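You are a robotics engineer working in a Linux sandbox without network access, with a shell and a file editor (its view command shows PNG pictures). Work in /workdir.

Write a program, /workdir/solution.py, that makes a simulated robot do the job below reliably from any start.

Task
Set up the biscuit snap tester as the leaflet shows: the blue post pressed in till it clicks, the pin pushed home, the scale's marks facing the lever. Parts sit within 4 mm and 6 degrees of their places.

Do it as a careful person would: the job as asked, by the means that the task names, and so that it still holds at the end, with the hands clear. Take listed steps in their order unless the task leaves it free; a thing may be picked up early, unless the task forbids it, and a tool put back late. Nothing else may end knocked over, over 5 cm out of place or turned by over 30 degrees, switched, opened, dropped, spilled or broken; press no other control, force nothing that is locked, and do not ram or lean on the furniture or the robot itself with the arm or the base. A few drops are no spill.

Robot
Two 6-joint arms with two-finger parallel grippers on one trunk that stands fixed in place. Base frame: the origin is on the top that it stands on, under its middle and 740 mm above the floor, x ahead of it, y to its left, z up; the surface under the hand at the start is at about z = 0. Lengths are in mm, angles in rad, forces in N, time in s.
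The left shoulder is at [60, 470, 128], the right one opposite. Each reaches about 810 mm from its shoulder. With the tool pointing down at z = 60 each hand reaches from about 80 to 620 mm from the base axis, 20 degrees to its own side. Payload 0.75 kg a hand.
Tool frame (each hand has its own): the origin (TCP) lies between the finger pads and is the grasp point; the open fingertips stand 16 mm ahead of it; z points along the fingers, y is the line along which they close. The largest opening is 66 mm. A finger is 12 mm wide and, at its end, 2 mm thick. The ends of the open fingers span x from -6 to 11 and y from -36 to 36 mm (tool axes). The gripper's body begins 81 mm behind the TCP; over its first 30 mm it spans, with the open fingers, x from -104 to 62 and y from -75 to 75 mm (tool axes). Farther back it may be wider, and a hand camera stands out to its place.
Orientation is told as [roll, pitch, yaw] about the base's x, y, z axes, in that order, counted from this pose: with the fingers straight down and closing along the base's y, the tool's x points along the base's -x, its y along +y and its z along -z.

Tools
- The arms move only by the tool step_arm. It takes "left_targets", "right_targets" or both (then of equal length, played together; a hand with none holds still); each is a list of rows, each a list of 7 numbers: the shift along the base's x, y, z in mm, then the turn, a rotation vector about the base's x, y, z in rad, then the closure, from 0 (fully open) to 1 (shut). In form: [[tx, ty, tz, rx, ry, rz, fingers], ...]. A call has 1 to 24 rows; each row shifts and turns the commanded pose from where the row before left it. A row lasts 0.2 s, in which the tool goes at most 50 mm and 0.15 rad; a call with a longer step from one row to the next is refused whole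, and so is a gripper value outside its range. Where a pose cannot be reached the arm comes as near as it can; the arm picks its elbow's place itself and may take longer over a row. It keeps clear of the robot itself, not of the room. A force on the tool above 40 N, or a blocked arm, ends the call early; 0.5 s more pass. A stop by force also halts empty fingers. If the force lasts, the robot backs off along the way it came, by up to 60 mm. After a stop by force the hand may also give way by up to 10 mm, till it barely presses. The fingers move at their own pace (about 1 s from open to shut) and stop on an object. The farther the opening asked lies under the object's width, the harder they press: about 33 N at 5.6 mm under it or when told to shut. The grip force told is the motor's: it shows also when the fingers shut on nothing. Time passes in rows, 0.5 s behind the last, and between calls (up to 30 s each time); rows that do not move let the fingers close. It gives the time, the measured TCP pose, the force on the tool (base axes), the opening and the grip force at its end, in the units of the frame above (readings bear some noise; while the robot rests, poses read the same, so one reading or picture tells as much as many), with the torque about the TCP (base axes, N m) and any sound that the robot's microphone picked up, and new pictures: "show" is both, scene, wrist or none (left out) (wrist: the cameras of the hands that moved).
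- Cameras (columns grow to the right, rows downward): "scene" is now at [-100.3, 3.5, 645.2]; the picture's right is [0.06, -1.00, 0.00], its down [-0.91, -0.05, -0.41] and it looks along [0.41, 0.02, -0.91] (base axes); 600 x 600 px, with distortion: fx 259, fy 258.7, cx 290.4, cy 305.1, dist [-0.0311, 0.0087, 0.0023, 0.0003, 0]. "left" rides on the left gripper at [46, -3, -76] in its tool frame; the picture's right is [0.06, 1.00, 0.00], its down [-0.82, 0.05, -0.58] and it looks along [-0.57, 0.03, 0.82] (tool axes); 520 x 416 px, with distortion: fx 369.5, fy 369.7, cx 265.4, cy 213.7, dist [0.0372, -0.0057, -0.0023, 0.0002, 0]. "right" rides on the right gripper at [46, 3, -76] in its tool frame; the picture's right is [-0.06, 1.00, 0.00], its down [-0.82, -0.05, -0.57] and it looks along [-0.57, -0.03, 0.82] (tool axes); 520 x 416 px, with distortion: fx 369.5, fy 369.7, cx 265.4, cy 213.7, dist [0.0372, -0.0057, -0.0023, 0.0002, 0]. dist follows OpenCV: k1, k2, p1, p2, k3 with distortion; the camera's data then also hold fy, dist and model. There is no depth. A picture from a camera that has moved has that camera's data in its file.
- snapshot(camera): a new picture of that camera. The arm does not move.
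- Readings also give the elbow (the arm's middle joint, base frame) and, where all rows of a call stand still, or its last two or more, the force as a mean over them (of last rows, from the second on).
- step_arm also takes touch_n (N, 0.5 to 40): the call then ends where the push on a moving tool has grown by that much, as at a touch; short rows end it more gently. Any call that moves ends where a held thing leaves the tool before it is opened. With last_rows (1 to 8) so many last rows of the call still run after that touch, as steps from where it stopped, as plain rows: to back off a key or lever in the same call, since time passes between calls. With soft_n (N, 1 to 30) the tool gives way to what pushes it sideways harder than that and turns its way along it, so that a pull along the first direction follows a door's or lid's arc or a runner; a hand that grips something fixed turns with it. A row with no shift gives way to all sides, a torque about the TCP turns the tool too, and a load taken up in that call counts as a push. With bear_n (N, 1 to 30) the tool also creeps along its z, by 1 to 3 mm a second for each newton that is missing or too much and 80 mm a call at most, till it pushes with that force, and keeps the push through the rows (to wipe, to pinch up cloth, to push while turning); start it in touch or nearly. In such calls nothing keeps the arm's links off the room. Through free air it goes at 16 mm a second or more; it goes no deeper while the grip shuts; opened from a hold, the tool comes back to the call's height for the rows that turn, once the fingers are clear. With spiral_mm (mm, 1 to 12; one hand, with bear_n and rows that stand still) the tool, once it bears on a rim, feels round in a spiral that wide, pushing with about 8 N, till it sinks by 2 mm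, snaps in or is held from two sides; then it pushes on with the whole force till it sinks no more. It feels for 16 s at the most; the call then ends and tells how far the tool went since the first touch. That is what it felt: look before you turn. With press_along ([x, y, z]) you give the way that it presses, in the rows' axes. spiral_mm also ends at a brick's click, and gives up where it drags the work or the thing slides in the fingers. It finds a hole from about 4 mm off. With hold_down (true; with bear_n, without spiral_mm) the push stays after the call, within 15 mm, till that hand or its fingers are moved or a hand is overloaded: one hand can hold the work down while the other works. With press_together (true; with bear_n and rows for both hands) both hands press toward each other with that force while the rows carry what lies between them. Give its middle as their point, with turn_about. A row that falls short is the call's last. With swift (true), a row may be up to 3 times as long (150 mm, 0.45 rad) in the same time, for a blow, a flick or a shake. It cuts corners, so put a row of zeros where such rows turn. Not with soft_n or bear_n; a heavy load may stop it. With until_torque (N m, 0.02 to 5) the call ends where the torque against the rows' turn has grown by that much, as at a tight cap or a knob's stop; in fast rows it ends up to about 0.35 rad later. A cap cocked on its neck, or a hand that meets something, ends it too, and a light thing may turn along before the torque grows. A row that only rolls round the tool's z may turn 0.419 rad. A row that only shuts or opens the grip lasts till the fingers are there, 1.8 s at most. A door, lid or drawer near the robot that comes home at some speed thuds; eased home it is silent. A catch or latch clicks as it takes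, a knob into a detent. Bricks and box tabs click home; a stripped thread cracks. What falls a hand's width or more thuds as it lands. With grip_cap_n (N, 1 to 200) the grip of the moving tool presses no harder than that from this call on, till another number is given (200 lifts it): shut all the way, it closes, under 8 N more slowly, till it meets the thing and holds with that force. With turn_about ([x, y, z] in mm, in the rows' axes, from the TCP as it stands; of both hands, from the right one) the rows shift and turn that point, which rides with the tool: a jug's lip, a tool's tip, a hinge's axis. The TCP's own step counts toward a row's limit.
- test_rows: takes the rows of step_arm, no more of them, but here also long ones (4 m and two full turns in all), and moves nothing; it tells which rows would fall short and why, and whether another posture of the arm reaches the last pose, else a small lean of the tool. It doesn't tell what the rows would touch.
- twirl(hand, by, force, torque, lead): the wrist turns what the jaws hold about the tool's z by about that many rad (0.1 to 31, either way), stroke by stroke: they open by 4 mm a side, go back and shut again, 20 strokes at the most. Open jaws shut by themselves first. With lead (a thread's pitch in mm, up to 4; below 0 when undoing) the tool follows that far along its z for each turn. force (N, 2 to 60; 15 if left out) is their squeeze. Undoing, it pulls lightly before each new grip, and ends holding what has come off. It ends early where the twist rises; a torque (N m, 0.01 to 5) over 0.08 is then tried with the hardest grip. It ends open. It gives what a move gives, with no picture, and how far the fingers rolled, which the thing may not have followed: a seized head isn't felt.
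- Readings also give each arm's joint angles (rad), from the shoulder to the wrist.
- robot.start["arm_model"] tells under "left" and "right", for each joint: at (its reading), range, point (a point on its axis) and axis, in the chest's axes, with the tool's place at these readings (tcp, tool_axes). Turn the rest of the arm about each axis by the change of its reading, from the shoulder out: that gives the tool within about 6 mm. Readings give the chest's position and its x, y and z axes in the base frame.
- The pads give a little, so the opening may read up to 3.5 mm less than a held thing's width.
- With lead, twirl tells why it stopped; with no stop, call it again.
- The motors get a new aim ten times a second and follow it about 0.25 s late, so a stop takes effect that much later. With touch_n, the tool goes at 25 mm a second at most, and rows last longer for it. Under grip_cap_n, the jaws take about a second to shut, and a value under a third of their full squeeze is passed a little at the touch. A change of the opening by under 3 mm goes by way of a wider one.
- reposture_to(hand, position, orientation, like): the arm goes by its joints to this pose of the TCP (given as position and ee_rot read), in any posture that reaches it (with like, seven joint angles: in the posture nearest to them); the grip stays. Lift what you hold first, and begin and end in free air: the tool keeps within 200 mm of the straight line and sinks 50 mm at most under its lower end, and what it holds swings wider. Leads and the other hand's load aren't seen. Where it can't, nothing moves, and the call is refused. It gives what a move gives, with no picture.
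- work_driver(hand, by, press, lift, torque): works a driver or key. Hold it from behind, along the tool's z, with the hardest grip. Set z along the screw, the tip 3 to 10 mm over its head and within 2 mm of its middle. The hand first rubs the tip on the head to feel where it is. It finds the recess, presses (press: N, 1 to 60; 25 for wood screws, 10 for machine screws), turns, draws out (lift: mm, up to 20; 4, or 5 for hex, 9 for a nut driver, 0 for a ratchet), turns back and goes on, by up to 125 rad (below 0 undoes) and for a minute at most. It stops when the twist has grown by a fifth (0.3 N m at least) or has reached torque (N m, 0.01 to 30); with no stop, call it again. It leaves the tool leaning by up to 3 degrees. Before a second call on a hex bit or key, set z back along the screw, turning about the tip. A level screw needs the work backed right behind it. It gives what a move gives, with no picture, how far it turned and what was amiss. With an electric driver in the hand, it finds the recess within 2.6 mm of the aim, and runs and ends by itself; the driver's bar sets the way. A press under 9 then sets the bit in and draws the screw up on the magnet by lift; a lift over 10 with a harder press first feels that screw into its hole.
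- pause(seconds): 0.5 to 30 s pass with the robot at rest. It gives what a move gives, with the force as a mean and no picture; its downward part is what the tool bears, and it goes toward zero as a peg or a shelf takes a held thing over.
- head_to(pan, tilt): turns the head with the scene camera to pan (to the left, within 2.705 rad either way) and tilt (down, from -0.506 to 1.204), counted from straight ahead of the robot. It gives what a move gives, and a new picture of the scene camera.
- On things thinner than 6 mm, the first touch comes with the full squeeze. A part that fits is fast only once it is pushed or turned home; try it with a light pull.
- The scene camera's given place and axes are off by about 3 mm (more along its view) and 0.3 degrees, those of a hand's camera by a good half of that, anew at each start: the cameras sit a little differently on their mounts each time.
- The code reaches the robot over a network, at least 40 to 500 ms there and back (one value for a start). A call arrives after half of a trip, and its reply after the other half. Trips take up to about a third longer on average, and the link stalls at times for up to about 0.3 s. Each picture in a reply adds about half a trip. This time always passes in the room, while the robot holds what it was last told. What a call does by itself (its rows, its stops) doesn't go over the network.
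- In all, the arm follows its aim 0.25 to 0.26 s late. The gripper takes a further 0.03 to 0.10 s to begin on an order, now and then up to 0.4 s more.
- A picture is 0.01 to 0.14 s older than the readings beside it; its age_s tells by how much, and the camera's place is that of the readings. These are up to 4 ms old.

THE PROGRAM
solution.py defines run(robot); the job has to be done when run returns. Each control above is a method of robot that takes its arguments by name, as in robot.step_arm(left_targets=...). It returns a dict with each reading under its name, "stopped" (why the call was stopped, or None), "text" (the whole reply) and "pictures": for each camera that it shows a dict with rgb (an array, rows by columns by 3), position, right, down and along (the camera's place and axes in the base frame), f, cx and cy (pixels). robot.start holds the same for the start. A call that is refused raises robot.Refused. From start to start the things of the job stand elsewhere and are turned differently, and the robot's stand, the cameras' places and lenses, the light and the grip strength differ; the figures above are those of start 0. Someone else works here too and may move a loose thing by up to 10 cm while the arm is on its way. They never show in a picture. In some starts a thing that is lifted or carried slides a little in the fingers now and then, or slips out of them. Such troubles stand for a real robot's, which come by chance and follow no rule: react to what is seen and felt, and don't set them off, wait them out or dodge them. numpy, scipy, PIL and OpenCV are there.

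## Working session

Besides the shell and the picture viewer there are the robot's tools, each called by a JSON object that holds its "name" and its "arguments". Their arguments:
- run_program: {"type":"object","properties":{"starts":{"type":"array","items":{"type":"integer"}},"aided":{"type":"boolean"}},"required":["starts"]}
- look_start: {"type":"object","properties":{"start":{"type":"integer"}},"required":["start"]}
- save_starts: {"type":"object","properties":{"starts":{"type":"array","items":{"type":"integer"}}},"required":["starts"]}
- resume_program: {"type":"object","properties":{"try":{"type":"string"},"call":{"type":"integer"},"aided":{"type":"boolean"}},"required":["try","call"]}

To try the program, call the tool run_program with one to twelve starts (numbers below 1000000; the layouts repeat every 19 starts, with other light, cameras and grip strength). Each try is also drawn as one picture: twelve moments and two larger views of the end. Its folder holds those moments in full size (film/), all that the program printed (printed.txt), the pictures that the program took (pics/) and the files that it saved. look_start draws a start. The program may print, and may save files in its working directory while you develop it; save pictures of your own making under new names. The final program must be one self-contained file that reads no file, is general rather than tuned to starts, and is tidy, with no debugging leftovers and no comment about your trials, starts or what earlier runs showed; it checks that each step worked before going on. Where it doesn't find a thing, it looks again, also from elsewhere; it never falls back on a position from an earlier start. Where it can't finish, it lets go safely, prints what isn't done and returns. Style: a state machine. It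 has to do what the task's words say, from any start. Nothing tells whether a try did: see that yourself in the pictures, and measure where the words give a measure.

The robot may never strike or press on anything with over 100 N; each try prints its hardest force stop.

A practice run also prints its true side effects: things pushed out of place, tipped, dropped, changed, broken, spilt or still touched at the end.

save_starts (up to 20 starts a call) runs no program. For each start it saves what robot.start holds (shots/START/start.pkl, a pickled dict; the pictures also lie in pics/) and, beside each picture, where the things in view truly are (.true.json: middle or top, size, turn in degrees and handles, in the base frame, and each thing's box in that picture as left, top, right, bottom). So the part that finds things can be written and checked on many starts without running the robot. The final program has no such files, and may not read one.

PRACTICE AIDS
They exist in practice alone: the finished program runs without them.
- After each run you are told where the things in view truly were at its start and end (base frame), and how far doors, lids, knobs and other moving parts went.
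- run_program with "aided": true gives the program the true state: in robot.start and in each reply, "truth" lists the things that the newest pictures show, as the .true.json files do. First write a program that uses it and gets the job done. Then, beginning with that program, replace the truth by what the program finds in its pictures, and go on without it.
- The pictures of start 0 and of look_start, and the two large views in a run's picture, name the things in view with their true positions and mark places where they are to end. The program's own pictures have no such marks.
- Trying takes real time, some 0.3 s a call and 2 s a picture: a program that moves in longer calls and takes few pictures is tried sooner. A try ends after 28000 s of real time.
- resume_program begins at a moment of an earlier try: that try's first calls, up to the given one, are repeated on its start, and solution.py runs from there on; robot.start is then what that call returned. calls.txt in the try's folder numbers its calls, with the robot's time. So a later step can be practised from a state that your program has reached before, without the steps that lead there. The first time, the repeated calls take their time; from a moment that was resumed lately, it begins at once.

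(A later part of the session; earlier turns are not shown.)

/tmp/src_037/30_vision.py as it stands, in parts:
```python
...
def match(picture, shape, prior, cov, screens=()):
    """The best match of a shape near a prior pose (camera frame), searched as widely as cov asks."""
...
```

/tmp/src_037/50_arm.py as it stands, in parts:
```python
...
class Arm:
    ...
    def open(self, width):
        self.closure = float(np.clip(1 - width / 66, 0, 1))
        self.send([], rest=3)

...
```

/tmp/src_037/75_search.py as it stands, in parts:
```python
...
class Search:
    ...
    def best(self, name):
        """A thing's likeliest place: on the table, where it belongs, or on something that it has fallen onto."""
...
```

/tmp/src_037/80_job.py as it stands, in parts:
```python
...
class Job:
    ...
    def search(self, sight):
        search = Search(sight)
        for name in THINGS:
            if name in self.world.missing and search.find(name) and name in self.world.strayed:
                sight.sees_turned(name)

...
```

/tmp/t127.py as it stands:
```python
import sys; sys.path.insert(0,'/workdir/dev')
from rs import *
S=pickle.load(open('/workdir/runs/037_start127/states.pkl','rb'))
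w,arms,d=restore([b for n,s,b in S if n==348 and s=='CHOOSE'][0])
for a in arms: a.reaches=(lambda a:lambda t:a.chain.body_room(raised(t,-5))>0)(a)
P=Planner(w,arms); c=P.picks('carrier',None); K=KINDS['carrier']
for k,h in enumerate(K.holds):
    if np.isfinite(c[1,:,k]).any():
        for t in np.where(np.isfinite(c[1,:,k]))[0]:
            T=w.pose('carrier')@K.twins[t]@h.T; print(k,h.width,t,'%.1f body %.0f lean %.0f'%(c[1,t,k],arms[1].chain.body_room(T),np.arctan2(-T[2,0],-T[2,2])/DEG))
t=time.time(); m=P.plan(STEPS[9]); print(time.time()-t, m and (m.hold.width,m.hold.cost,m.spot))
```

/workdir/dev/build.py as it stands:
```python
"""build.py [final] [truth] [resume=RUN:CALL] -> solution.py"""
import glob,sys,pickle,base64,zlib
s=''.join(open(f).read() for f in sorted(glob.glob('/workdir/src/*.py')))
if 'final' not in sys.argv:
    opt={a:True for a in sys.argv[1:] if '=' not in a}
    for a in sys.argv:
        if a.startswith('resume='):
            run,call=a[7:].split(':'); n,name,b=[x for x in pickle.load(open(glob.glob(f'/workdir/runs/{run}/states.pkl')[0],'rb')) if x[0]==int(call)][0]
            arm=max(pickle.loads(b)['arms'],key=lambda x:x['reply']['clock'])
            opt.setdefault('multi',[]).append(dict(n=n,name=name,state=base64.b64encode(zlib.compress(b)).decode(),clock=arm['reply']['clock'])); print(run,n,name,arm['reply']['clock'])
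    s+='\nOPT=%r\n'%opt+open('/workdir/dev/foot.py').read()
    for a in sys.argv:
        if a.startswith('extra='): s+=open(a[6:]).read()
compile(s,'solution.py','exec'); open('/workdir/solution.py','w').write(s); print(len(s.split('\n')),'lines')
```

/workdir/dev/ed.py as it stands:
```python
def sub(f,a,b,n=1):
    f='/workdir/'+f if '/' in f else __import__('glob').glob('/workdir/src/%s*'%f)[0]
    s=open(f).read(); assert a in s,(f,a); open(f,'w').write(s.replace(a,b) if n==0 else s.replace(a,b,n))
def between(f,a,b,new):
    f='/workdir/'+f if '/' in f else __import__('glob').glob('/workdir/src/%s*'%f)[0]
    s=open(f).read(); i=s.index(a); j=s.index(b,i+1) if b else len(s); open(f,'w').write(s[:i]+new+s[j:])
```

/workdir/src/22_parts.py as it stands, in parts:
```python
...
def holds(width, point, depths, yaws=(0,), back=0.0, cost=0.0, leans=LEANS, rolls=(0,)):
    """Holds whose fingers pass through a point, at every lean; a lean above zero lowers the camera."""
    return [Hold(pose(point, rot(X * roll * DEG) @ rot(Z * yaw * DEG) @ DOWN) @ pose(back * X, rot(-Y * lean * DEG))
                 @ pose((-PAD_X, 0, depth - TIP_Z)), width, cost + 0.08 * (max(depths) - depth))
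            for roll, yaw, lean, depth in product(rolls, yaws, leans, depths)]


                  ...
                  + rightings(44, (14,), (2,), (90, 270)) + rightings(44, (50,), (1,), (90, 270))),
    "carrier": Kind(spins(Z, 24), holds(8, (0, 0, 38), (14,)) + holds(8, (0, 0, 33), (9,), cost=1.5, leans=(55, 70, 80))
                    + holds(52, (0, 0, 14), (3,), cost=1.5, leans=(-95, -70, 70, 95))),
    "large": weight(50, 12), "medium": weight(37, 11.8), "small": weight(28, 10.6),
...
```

```bash
cd /workdir && export OMP_NUM_THREADS=1 OPENBLAS_NUM_THREADS=1 && cat > /tmp/e19.py <<'E'
import sys; sys.path.insert(0,'/workdir/dev')
from ed import *
sub('22','''holds(8, (0, 0, 38), (14,)) + holds(8, (0, 0, 33), (9,), cost=1.5, leans=(55, 70, 80))
''','''holds(8, (0, 0, 38), (14,)) + holds(8, (0, 0, 38), (9,), cost=1.0, leans=(-70, 70))
''')
E
python3 /tmp/e19.py; cd dev; python3 /tmp/t127.py; cd ..; dev/lp 037_start128 196 345 | cut -c1-150 | grep -v "#.*\(support\|guide\|base\)" | head -190
```

```text
12 8 3 6.4 body -14 lean -49
12 8 4 4.8 body -8 lean -45
12 8 5 3.9 body -4 lean -42
12 8 8 6.1 body -8 lean -45
15 52 5 4.6 body 10 lean -42
27.716912508010864 (52, np.float64(9.779454357187479), array([[   1.  ,    0.  ,    0.  ,  420.  ],
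       [   0.  ,    0.88,   -0.48, -350.  ],
       [   0.  ,    0.48,    0.88,    1.91],
       [   0.  ,    0.  ,    0.  ,    1.  ]]))
196 #192 p48 lever .80 s1 l792 [.9 -.4 .8 -.7 -.1 .2]
196 #196 p48 pivot .00 s0 l0 [0 0 0 0 0 0]
196 FIT lever right
197 trim 1 c 1.0 [4.7 -1.6 14.2 -1.2 .3 .5] -> [.3 -.3 1.5 .4 .3 .1]
198 #201 p49 lever .83 s1 l801 [.2 .1 .3 .8 -.1 0]
198 #205 p49 pivot .00 s0 l0 [0 0 0 0 0 0]
200 trim 2 c 1.0 [.5 -.6 5.5 1 .2 0] -> [-.2 -.6 -.2 .5 0 -.2]
201 push [-5.2 .4 20.3 .5 0 -.1]
202 push [-5.3 -.1 13 .3 -.1 -.1]
203 push [-5.3 -.3 12 .2 -.1 -.2]
204 #210 p50 lever .87 s1 l801 [.3 .1 0 .7 .1 0]
204 #213 p50 pivot .00 s0 l0 [0 0 0 0 0 0]
205 push [-5.1 1 3.5 .6 -.2 .1]
206 push [-4.5 .1 .9 -.1 .2 .1]
207 push [-2.8 0 .8 -.1 .1 .2]
208 push [-2.8 -.5 .6 .1 .2 -.2]
209 !! step_arm None {'heard': 'pop'} []
209 push [.9 -3 1.5 -.9 -.3 0]
210 push [1.6 -.6 9.2 -.4 -.6 .1]
212 push [1.4 -.9 22.8 -.7 -.8 -.1]
213 push [1.6 -1.5 34.2 -.9 -.9 0]
216 trim 3 c 1.0 [6.6 -1.5 2.2 -.9 -.9 0] -> [1.2 -.8 .3 -.3 -.3 0]
217 #218 p51 lever .83 s4 l793 [.1 -.1 -.1 .3 .5 0]
217 #222 p51 pivot .00 s0 l0 [0 0 0 0 0 0]
223 trim 6 c 1.0 [1 -.9 4.4 -.1 -.1 0] -> [-.1 .2 0 0 .1 .1]
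224 push [-4.8 -.2 25.9 -.1 -.1 0]
225 push [-4.8 -.3 20.6 -.2 -.1 0]
226 push [-5.5 .3 15.4 -.2 0 .1]
227 push [-4.9 -.2 14.9 -.4 -.1 .1]
228 push [-5 -.2 14.3 -.4 -.1 .1]
229 push [-5.3 -.1 13.8 -.3 -.1 .1]
231 push [-5.3 -.5 29.6 -.8 -.3 .1]
234 trim 3 c .0 [-.3 -.5 -2.4 -.8 -.3 .1] -> [0 0 2.1 -.7 -.3 .1]
235 #227 p52 lever .83 s2 l796 [.1 0 .1 .1 .3 0]
235 #230 p52 pivot .00 s0 l0 [0 0 0 0 0 0]
237 trim 2 c 1.0 [-.2 .1 6.1 -.7 -.2 0] -> [.2 -.4 -.8 -.4 0 -.1]
238 push [-4.1 -1 25.1 -.5 -.2 -.2]
239 push [-4.4 -.7 17.9 -.6 -.1 -.3]
240 push [-4.9 -.2 12.6 -.6 -.1 -.2]
241 #235 p53 lever .86 s2 l790 [.3 -.1 -.2 .2 .3 0]
241 #239 p53 pivot .00 s0 l0 [0 0 0 0 0 0]
242 push [-5.1 0 6.2 -.8 0 -.1]
243 push [-4.8 -.8 6.3 -1.1 -.2 -.1]
244 push [-4.6 -.4 5.4 -1 -.1 -.1]
245 push [-5.4 .3 .4 -1 0 -.2]
246 push [-4.1 1.1 0 .2 .1 -.1]
247 push [-3.4 1.4 .2 .2 .1 -.2]
248 push [-2.3 .6 0 .1 0 -.2]
249 push [-.9 .2 .3 .2 .3 0]
250 push [.4 .1 2.8 -.1 -.2 -.2]
250 RELEASE lever right
252 open 26.0 26.4
254 CHECK lever right
255 #246 p54 pivot .89 s8 l647 [-.1 -.3 .3 0 1.2 -.1]
255 #251 p54 lever .87 s1 l603 [2 -.4 -.2 -.7 -.5 .3]
255 seat [1.9 -.2 0 -.5 -.5 .3]
255 CHOOSE lever right
255 PRESS_POST lever right
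257 #255 p55 pivot .87 s2 l836 [-.1 -.5 .5 -.2 .2 .2]
259 trim 2 c 1.0 [-5.8 .4 -32.3 -.1 .2 -.1] -> [.7 .7 .2 -.6 -.9 -.2]
260 push [395 -61.6 112.5]
261 !! step_arm None {'heard': 'snap'} []
261 push [395.4 -63.2 111.7]
262 CHOOSE lever right
262 plan pin right w 18 lean -5 cost 7.1 [299.9 -269.1 44.9] spot [210 70 8.9]
262 APPROACH pin right
264 #257 p56 holder+ .81 s9 l1950 [1.6 2.5 0 -.7 .4 -.3]
264 #259 p56 pin .73 s1 l425 [.4 1.3 -.1 -.9 0 -.3]
264 #260 p56 holder .87 s4 l1496 [.2 .5 -.8 -.1 .7 0]
264 #261 p56 pin .72 s0 l425 [0 0 0 -.2 0 0]
264 #263 p56 carrier .00 s0 l0 [0 0 0 0 0 0]
264 plan pin right w 18 lean -6 cost 7.1 [301.4 -269.4 45] spot [210 70 8.9]
264 GRASP pin right
265 trim 0 c 1.0 [1.5 -.5 -3.4 .1 .2 .2] -> [1.5 -.5 -3.4 .1 .2 .2]
267 #264 p57 pin .78 s1 l539 [.3 .1 .2 -.3 0 0]
269 trim 2 c 1.0 [.9 -1.1 -4.2 0 0 .1] -> [.1 -.4 .4 0 .2 .1]
270 shut 16.4 33.2
271 CARRY pin right
273 SET_DOWN pin right
274 #266 p58 pin .74 s2 l432 [.4 .4 -.6 -1.4 0 -.2]
275 trim 1 c 1.0 [-1.1 -1.5 13.4 -1.3 .3 -.4] -> [.3 -.5 .8 -.5 -.3 -.2]
276 push [214.3 71.3 19.6]
277 push [214.8 72.9 19.3]
277 RELEASE pin right
279 open 32.0 32.5
281 CHECK pin right
282 #269 p59 pin .81 s3 l405 [.9 .4 -.8 -.8 0 .7]
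282 CHOOSE pin right
285 plan pin left w 18 lean -3 cost 3.9 [215.1 74.2 21.3] spot None
285 APPROACH pin left
288 #271 p60 pin .73 s4 l412 [2.3 -1.3 -.3 -.7 -.1 0]
288 #273 p60 large .93 s1 l271 [-1.5 -2 .4 -.1 .1 -4.5]
288 #275 p60 small .89 s0 l289 [-.6 -1.4 0 -.1 0 .6]
288 plan pin left w 18 lean -3 cost 3.9 [215.3 75.3 21.3] spot None
288 GRASP pin left
290 trim 1 c 1.0 [2.1 -1.7 -4.3 .1 .3 0] -> [-2.8 .8 .5 -.5 -.8 .2]
292 #276 p61 pin .62 s5 l497 [.3 -.1 .3 -.9 .1 .1]
295 trim 3 c 1.0 [3.3 -2.7 -1.4 .4 0 -.2] -> [.8 .1 .6 -.7 -.3 .5]
296 shut 16.4 33.1
297 CARRY pin left
299 #278 p62 pin .77 s5 l394 [-.4 .1 1.4 -2 .2 -1.1]
299 #283 p62 pivot .71 s2 l743 [.4 .8 -.8 -.2 -.5 .2]
299 #284 p62 lever .70 s3 l252 [-1 .3 -.2 0 .4 -.4]
299 FIT pin left
302 trim 3 c 1.0 [.1 -15.5 5.9 -2.3 .8 -.9] -> [-.8 0 .6 .1 -.3 -.1]
303 #286 p63 pin .74 s0 l394 [0 0 .2 -.1 0 .1]
303 #291 p63 pivot .71 s1 l764 [-.2 .3 -.5 -.2 -.1 -.1]
303 #292 p63 lever .74 s3 l212 [.1 .6 -.5 -.1 -.1 -.3]
307 trim 4 c 1.0 [-.6 -5.6 .8 .1 -.3 0] -> [-.2 .4 .5 .4 -.6 -.6]
308 push [-.5 -37.5 0 .5 -.9 -.6]
309 push [1 -36.5 -3.1 1 -1.5 0]
310 push [.8 -36.6 -.8 0 -1.8 -.1]
311 push [.8 -36.6 -.5 0 -1.8 -.2]
312 push [.9 -36.6 -.3 .1 -1.8 -.2]
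313 push [.9 -36.6 -.2 .1 -1.8 -.2]
314 push [.9 -36.6 -.2 .1 -1.8 -.2]
316 push [.8 -45.9 -1.5 .3 -1.8 -.3]
318 trim 2 c 1.0 [1 .1 -1.3 .3 -1.8 -.3] -> [.1 .2 -.5 -.5 -2.1 .1]
319 #294 p64 pin .76 s14 l391 [-.2 -.1 .4 .9 -.1 .4]
319 #299 p64 pivot .71 s1 l774 [-.2 .4 -.6 0 0 0]
319 #300 p64 lever .64 s3 l213 [0 .5 -.5 -.1 0 -.3]
323 trim 4 c 1.0 [-.1 -5.4 1.1 .8 -2.1 .4] -> [-.1 .3 .5 .2 -3.1 .3]
324 push [.9 -37.9 -1.6 .1 -3.5 0]
325 push [-.4 -38.6 .2 .5 -2.7 -.3]
326 push [1 -37.5 -1.9 .6 -3.3 0]
327 push [.4 -37.9 -1.5 .3 -3.2 -.1]
328 push [-.9 -38.1 0 .8 -2.5 -.1]
329 push [-.3 -36.3 -.9 .5 -2.9 -.5]
330 push [.4 -35.5 -.9 .3 -3.7 .4]
331 push [.2 -32.5 -.9 .6 -3.5 -.3]
332 push [.5 -28.7 .1 .1 -4.5 .2]
333 push [.2 -23.3 0 .1 -5 0]
334 push [.6 -22.8 -.9 .3 -5.3 .8]
335 push [.6 -21.2 -.6 -.1 -5.3 .3]
336 push [-.5 -15.1 -.1 .4 -5.2 -.4]
337 push [-.4 -14.1 -.2 0 -5.7 .4]
338 push [-.1 -13.5 -.4 -.3 -6 .9]
339 push [-.2 -7.7 .6 .2 -5.9 -.4]
340 push [.6 -6.2 .8 -.1 -6.4 .4]
341 push [0 -3.7 .9 -.6 -6.4 .3]
342 push [.3 -1.9 .9 0 -6.3 .1]
343 push [.3 -1.5 1 -.5 -6.5 .5]
344 push [-.2 -1.3 1.1 -.2 -6.1 -.1]
345 #302 p65 pin .79 s1 l213 [.3 -.1 -.2 -.3 0 .3]
345 #307 p65 pivot .80 s3 l704 [-.7 .4 .3 .6 .4 -.1]
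345 #308 p65 lever .68 s1 l104 [0 .4 .3 -.1 -.2 .1]
345 RELEASE pin left
```

```bash
cd /workdir && cat dev/x_drop.py; for d in runs/02[01]_* runs/03[67]_*; do grep -B3 -h "left the tool" $d/log.txt | grep -E "CARRY|GRASP|FIT|SET_DOWN|left the tool" | tail -n +1 | awk -v d=${d#runs/} '/left the tool/{print d, prev, $1, $7,$8} {prev=$3" "$4}' ; done
```

```text
# forced drops, to practise recovery: every part once, in the first rows of its first carry
class DR: todo=None; now=False; rng=None; nofit=False; out=[]
@wrap(Job,'carry')
def _(f,s):
    if DR.todo is None:
        DR.rng=np.random.default_rng(int(abs(np.asarray(s.robot.start['pictures']['scene']['rgb']).sum()))%100000+OPT.get('seed',0))
        DR.todo=list(globals().get('DROPS',[x.part for x in STEPS]))
    DR.now=s.part in DR.todo and s.step is s.goal and (s.move.spot is None or s.tries<2)
    if DR.now: DR.todo.remove(s.part); s.tries=1
    try: r=f(s)
    finally: DR.now=False
    if r is State.FIT and (DR.nofit or globals().get('NOFIT')):
        L('  NOFIT ok',s.part); s.done.append(s.part); s.world.clicked=True
        return s.put_back()
    return r
@wrap(Job,'finish')
def _(f,s):
    p=s.goal.part
    if p not in s.done and not s.arm.load and p not in('lever','pin','carrier','large','medium','small') or (p=='pin' and p not in s.done and not s.arm.load):
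        L('  GIVEUP',p); print('gave up',p); DR.nofit|=p not in('cup','scale')
        s.done.append(p); s.world.missing.discard(p); s.scale_read|=p=='scale'; s.world.clicked|=p=='pivot'
        for st in STEPS: st.marks=tuple(m for m in st.marks if m!=p and (not DR.nofit or s.world.parent[m]=='base'))
        return State.CHOOSE
    return f(s)
Job.MOST_UPSETS=60
@wrap(Arm,'send')
def _(f,s,orders,pace=1.0,rest=2,**o):
    if not DR.now: return f(s,orders,pace,rest,**o)
    DR.now=False; rows,_=s.rows(orders,pace); k=int(DR.rng.integers(0,11)); key=s.side+'_targets'; c=max(1-(s.width+10)/66,0)
    rows+=[[0.]*7]*16
    s.take(s.robot.step_arm(**{key:[r[:6]+[1.] for r in rows[:k]]+[r[:6]+[c] for r in rows[k:k+2]]+[[0.]*6+[c]]*2+[[0.,0,25,0,0,0,c]]*2}))
    L('  DROP',s.load,'row',k,'of',len(rows)-16,'at',s.world.pose(s.load)[:3,3],'low %.0f'%(lowest(s.pose,s.balls())-50))
    s.take(s.robot.step_arm(**{key:[[0.]*6+[1.]]*3})); s.order,s.aim,s.aim_known=s.q,s.chain.tool(s.q),False; s.aim_at(s.q+s.leads(s.q).mean(0))
    raise Stopped
020_start41 CARRY lever 208 row 1
020_start43  417 row 5
021_start49 CARRY pin 268 row 9
021_start53 CARRY guide 113 row 1
021_start68 CARRY lever 208 row 9
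021_start69 CARRY support 50 row 9
021_start69 CARRY small 490 row 1
036_start116 CARRY lever 204 row 10
036_start117 CARRY lever 215 row 8
036_start120 CARRY small 517 row 11
037_start127 CARRY carrier 331 row 7
037_start134 CARRY lever 193 row 8
037_start134 CARRY lever 249 row 1
```

```bash
cd /workdir && cat > /tmp/sli.py <<'E'
import glob,re,numpy as np
for d in sorted(glob.glob('runs/01[15]_*')+glob.glob('runs/02[01]_*')+glob.glob('runs/03[67]_*')):
    try: L=open(d+'/log.txt').read().split('\n')
    except: continue
    part=None; best=None
    for l in L:
        m=re.match(r' *\d+ +\d+ ([A-Z_]+) (.*) (left|right)',l)
        if m:
            if part and m[1] not in('SET_DOWN',):
                if best and (np.abs(best[1][:3]).max()>4 or np.abs(best[1][3:5] if part in('large','medium','small','carrier') else best[1][[3,5]] if part=='pin' else best[1][3:]).max()>4): print(d[5:],part,best)
                part=None
            if m[1]=='CARRY': part=m[2]; best=None
        m=part and re.search(r'see#\d+ p\d+ %s .*sc (\S+) .*\[(.*)\]'%part,l)
        if m and (best is None or float(m[1])>best[0]+.03): best=(float(m[1]),np.array(m[2].split(),float))
E
python3 /tmp/sli.py
```

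```text
011_start11 support 1 (0.9, array([ 0.3,  0.2, -4.4,  0.8,  0.1, -0.3]))
011_start11 lever (0.85, array([ 2.3, -0.8, -3.5, -0.7,  4.9,  0.1]))
011_start11 pin (0.69, array([-0.4,  2. ,  0.1, 13.5,  0.2, -3.9]))
011_start8 cup (0.7, array([ 1.7,  1.1, -1.3,  0.9, -4.2,  0. ]))
011_start8 support 1 (0.84, array([ 0.5, -1. , -5. , -1.7, -0.2, -0.3]))
011_start8 pin (0.89, array([ 0.2, -1.3,  1.9,  9.4, -0.2, -1.3]))
011_start8 pin (0.87, array([ 1.1,  0.5,  5.8, -1.5, -0.2, -1. ]))
015_start10 support 2 (0.78, array([ 0.6, -0.6, -6.1, -0.1, -0.5,  0.3]))
015_start10 lever (0.77, array([-4.6, -0.1, -0.3, -0.5, -0.1,  0.1]))
015_start18 cup (0.66, array([-1.7, -0.7, -1.4, -0.2,  4.2, -0. ]))
015_start18 support 1 (0.83, array([ 1.2,  0.5, -5.6,  1.1, -0.5,  0.2]))
015_start18 lever (0.87, array([-4.1,  0.7,  0.3,  0.2,  0.3,  0. ]))
020_start41 pin (0.65, array([ -0.4,   2.2, -15.2, -21.4,   0.3,   0.9]))
020_start42 scale (0.68, array([  9.3,   1. , -17.4,   0.2, -11.9,  -0.5]))
020_start42 carrier (0.87, array([  1.9,   1.4, -14.5,  -0.3,  -1.1,   5.5]))
020_start43 cup (0.58, array([ 2.4,  0.6, -1.6,  0.3, -4.3,  0.2]))
020_start51 support 2 (0.81, array([ 0. ,  2.4, -7.6,  2.2,  0.3, -0.6]))
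021_start49 support 1 (0.85, array([-0.2,  0.7, -5. ,  2.3, -0.2,  0. ]))
021_start50 scale (0.84, array([ 3.9, -0.4, -4.8, -0.1, -4.1,  0.1]))
021_start53 scale (0.81, array([ 2.1, -0.6, -4.4, -0.4, -2.3,  0.3]))
021_start54 guide (0.8, array([  0.7,   0.9, -23.6,  -0.3,   0. ,  -0.1]))
021_start54 lever (0.81, array([-4.2, -0.2,  0.2, -0.2,  0.4,  0.1]))
021_start56 lever (0.82, array([-4.5,  0. ,  0.5,  0.2,  0.3,  0.1]))
021_start69 support 1 (0.34, array([9.5, 1.3, 8.5, 2.7, 4.7, 0.3]))
036_start116 scale (0.5, array([ 1.5,  4.8,  6.8,  6.7, -0.3, -6.8]))
036_start116 scale (0.63, array([ 1.1,  0.5, -6.6,  0.3,  0.1, -6.2]))
036_start116 scale (0.59, array([-2.3,  6.7,  3. ,  4.2,  2.9, -9.4]))
036_start117 carrier (0.87, array([  0.7,  -0.7, -14. ,  -1.1,  -0.7,  -0.4]))
036_start118 pivot (0.74, array([ -2.1,   0.8, -21.2,   0.1,   0.2,  -0.7]))
036_start118 scale (0.74, array([ 2.6,  0.4, -4.1, -0.7, -2. ,  0.4]))
036_start120 pin (0.95, array([ -0.2,  -0.3,  -4.6, -12.4,   0.1,   0.9]))
036_start120 pin (0.89, array([ 0.6, -0.3, -1.6, -8.2, -0.1,  0. ]))
036_start122 pin (0.86, array([ 0.3,  0.5, -0.7, -4.1, -0. ,  0.6]))
037_start128 cup (0.71, array([ 2. ,  0.5, -2.1,  0.4, -4.6, -0.1]))
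037_start128 biscuit (0.97, array([ 0.7, -0.4, -5.5,  1. ,  0.1, -0.3]))
037_start128 lever (0.84, array([ 6.5, -0.1,  0. ,  1.6,  0.4,  0.1]))
037_start128 carrier (0.81, array([-1.1,  1.9, -5.6,  1.4,  0.6,  0.6]))
037_start130 medium (0.75, array([ 1.1, -0.1, -7.8, -0.7,  0.1, -0.3]))
037_start131 guide (0.82, array([ -0.1,   1.3, -14.2,   0.7,   0.8,  -0.5]))
037_start131 scale (0.89, array([ 2.9,  0.7, -8.8,  0.4, -3.7, -0. ]))
037_start132 lever (0.78, array([-4.8, -0. ,  0.3, -0.3,  0.4,  0. ]))
037_start137 carrier (0.86, array([ 0.2,  1.1, -6.2,  0.9, -0.8, -0.4]))
```

```bash
cd /workdir && python3 dev/build.py extra=dev/x_drop.py
```

```text
2453 lines
```

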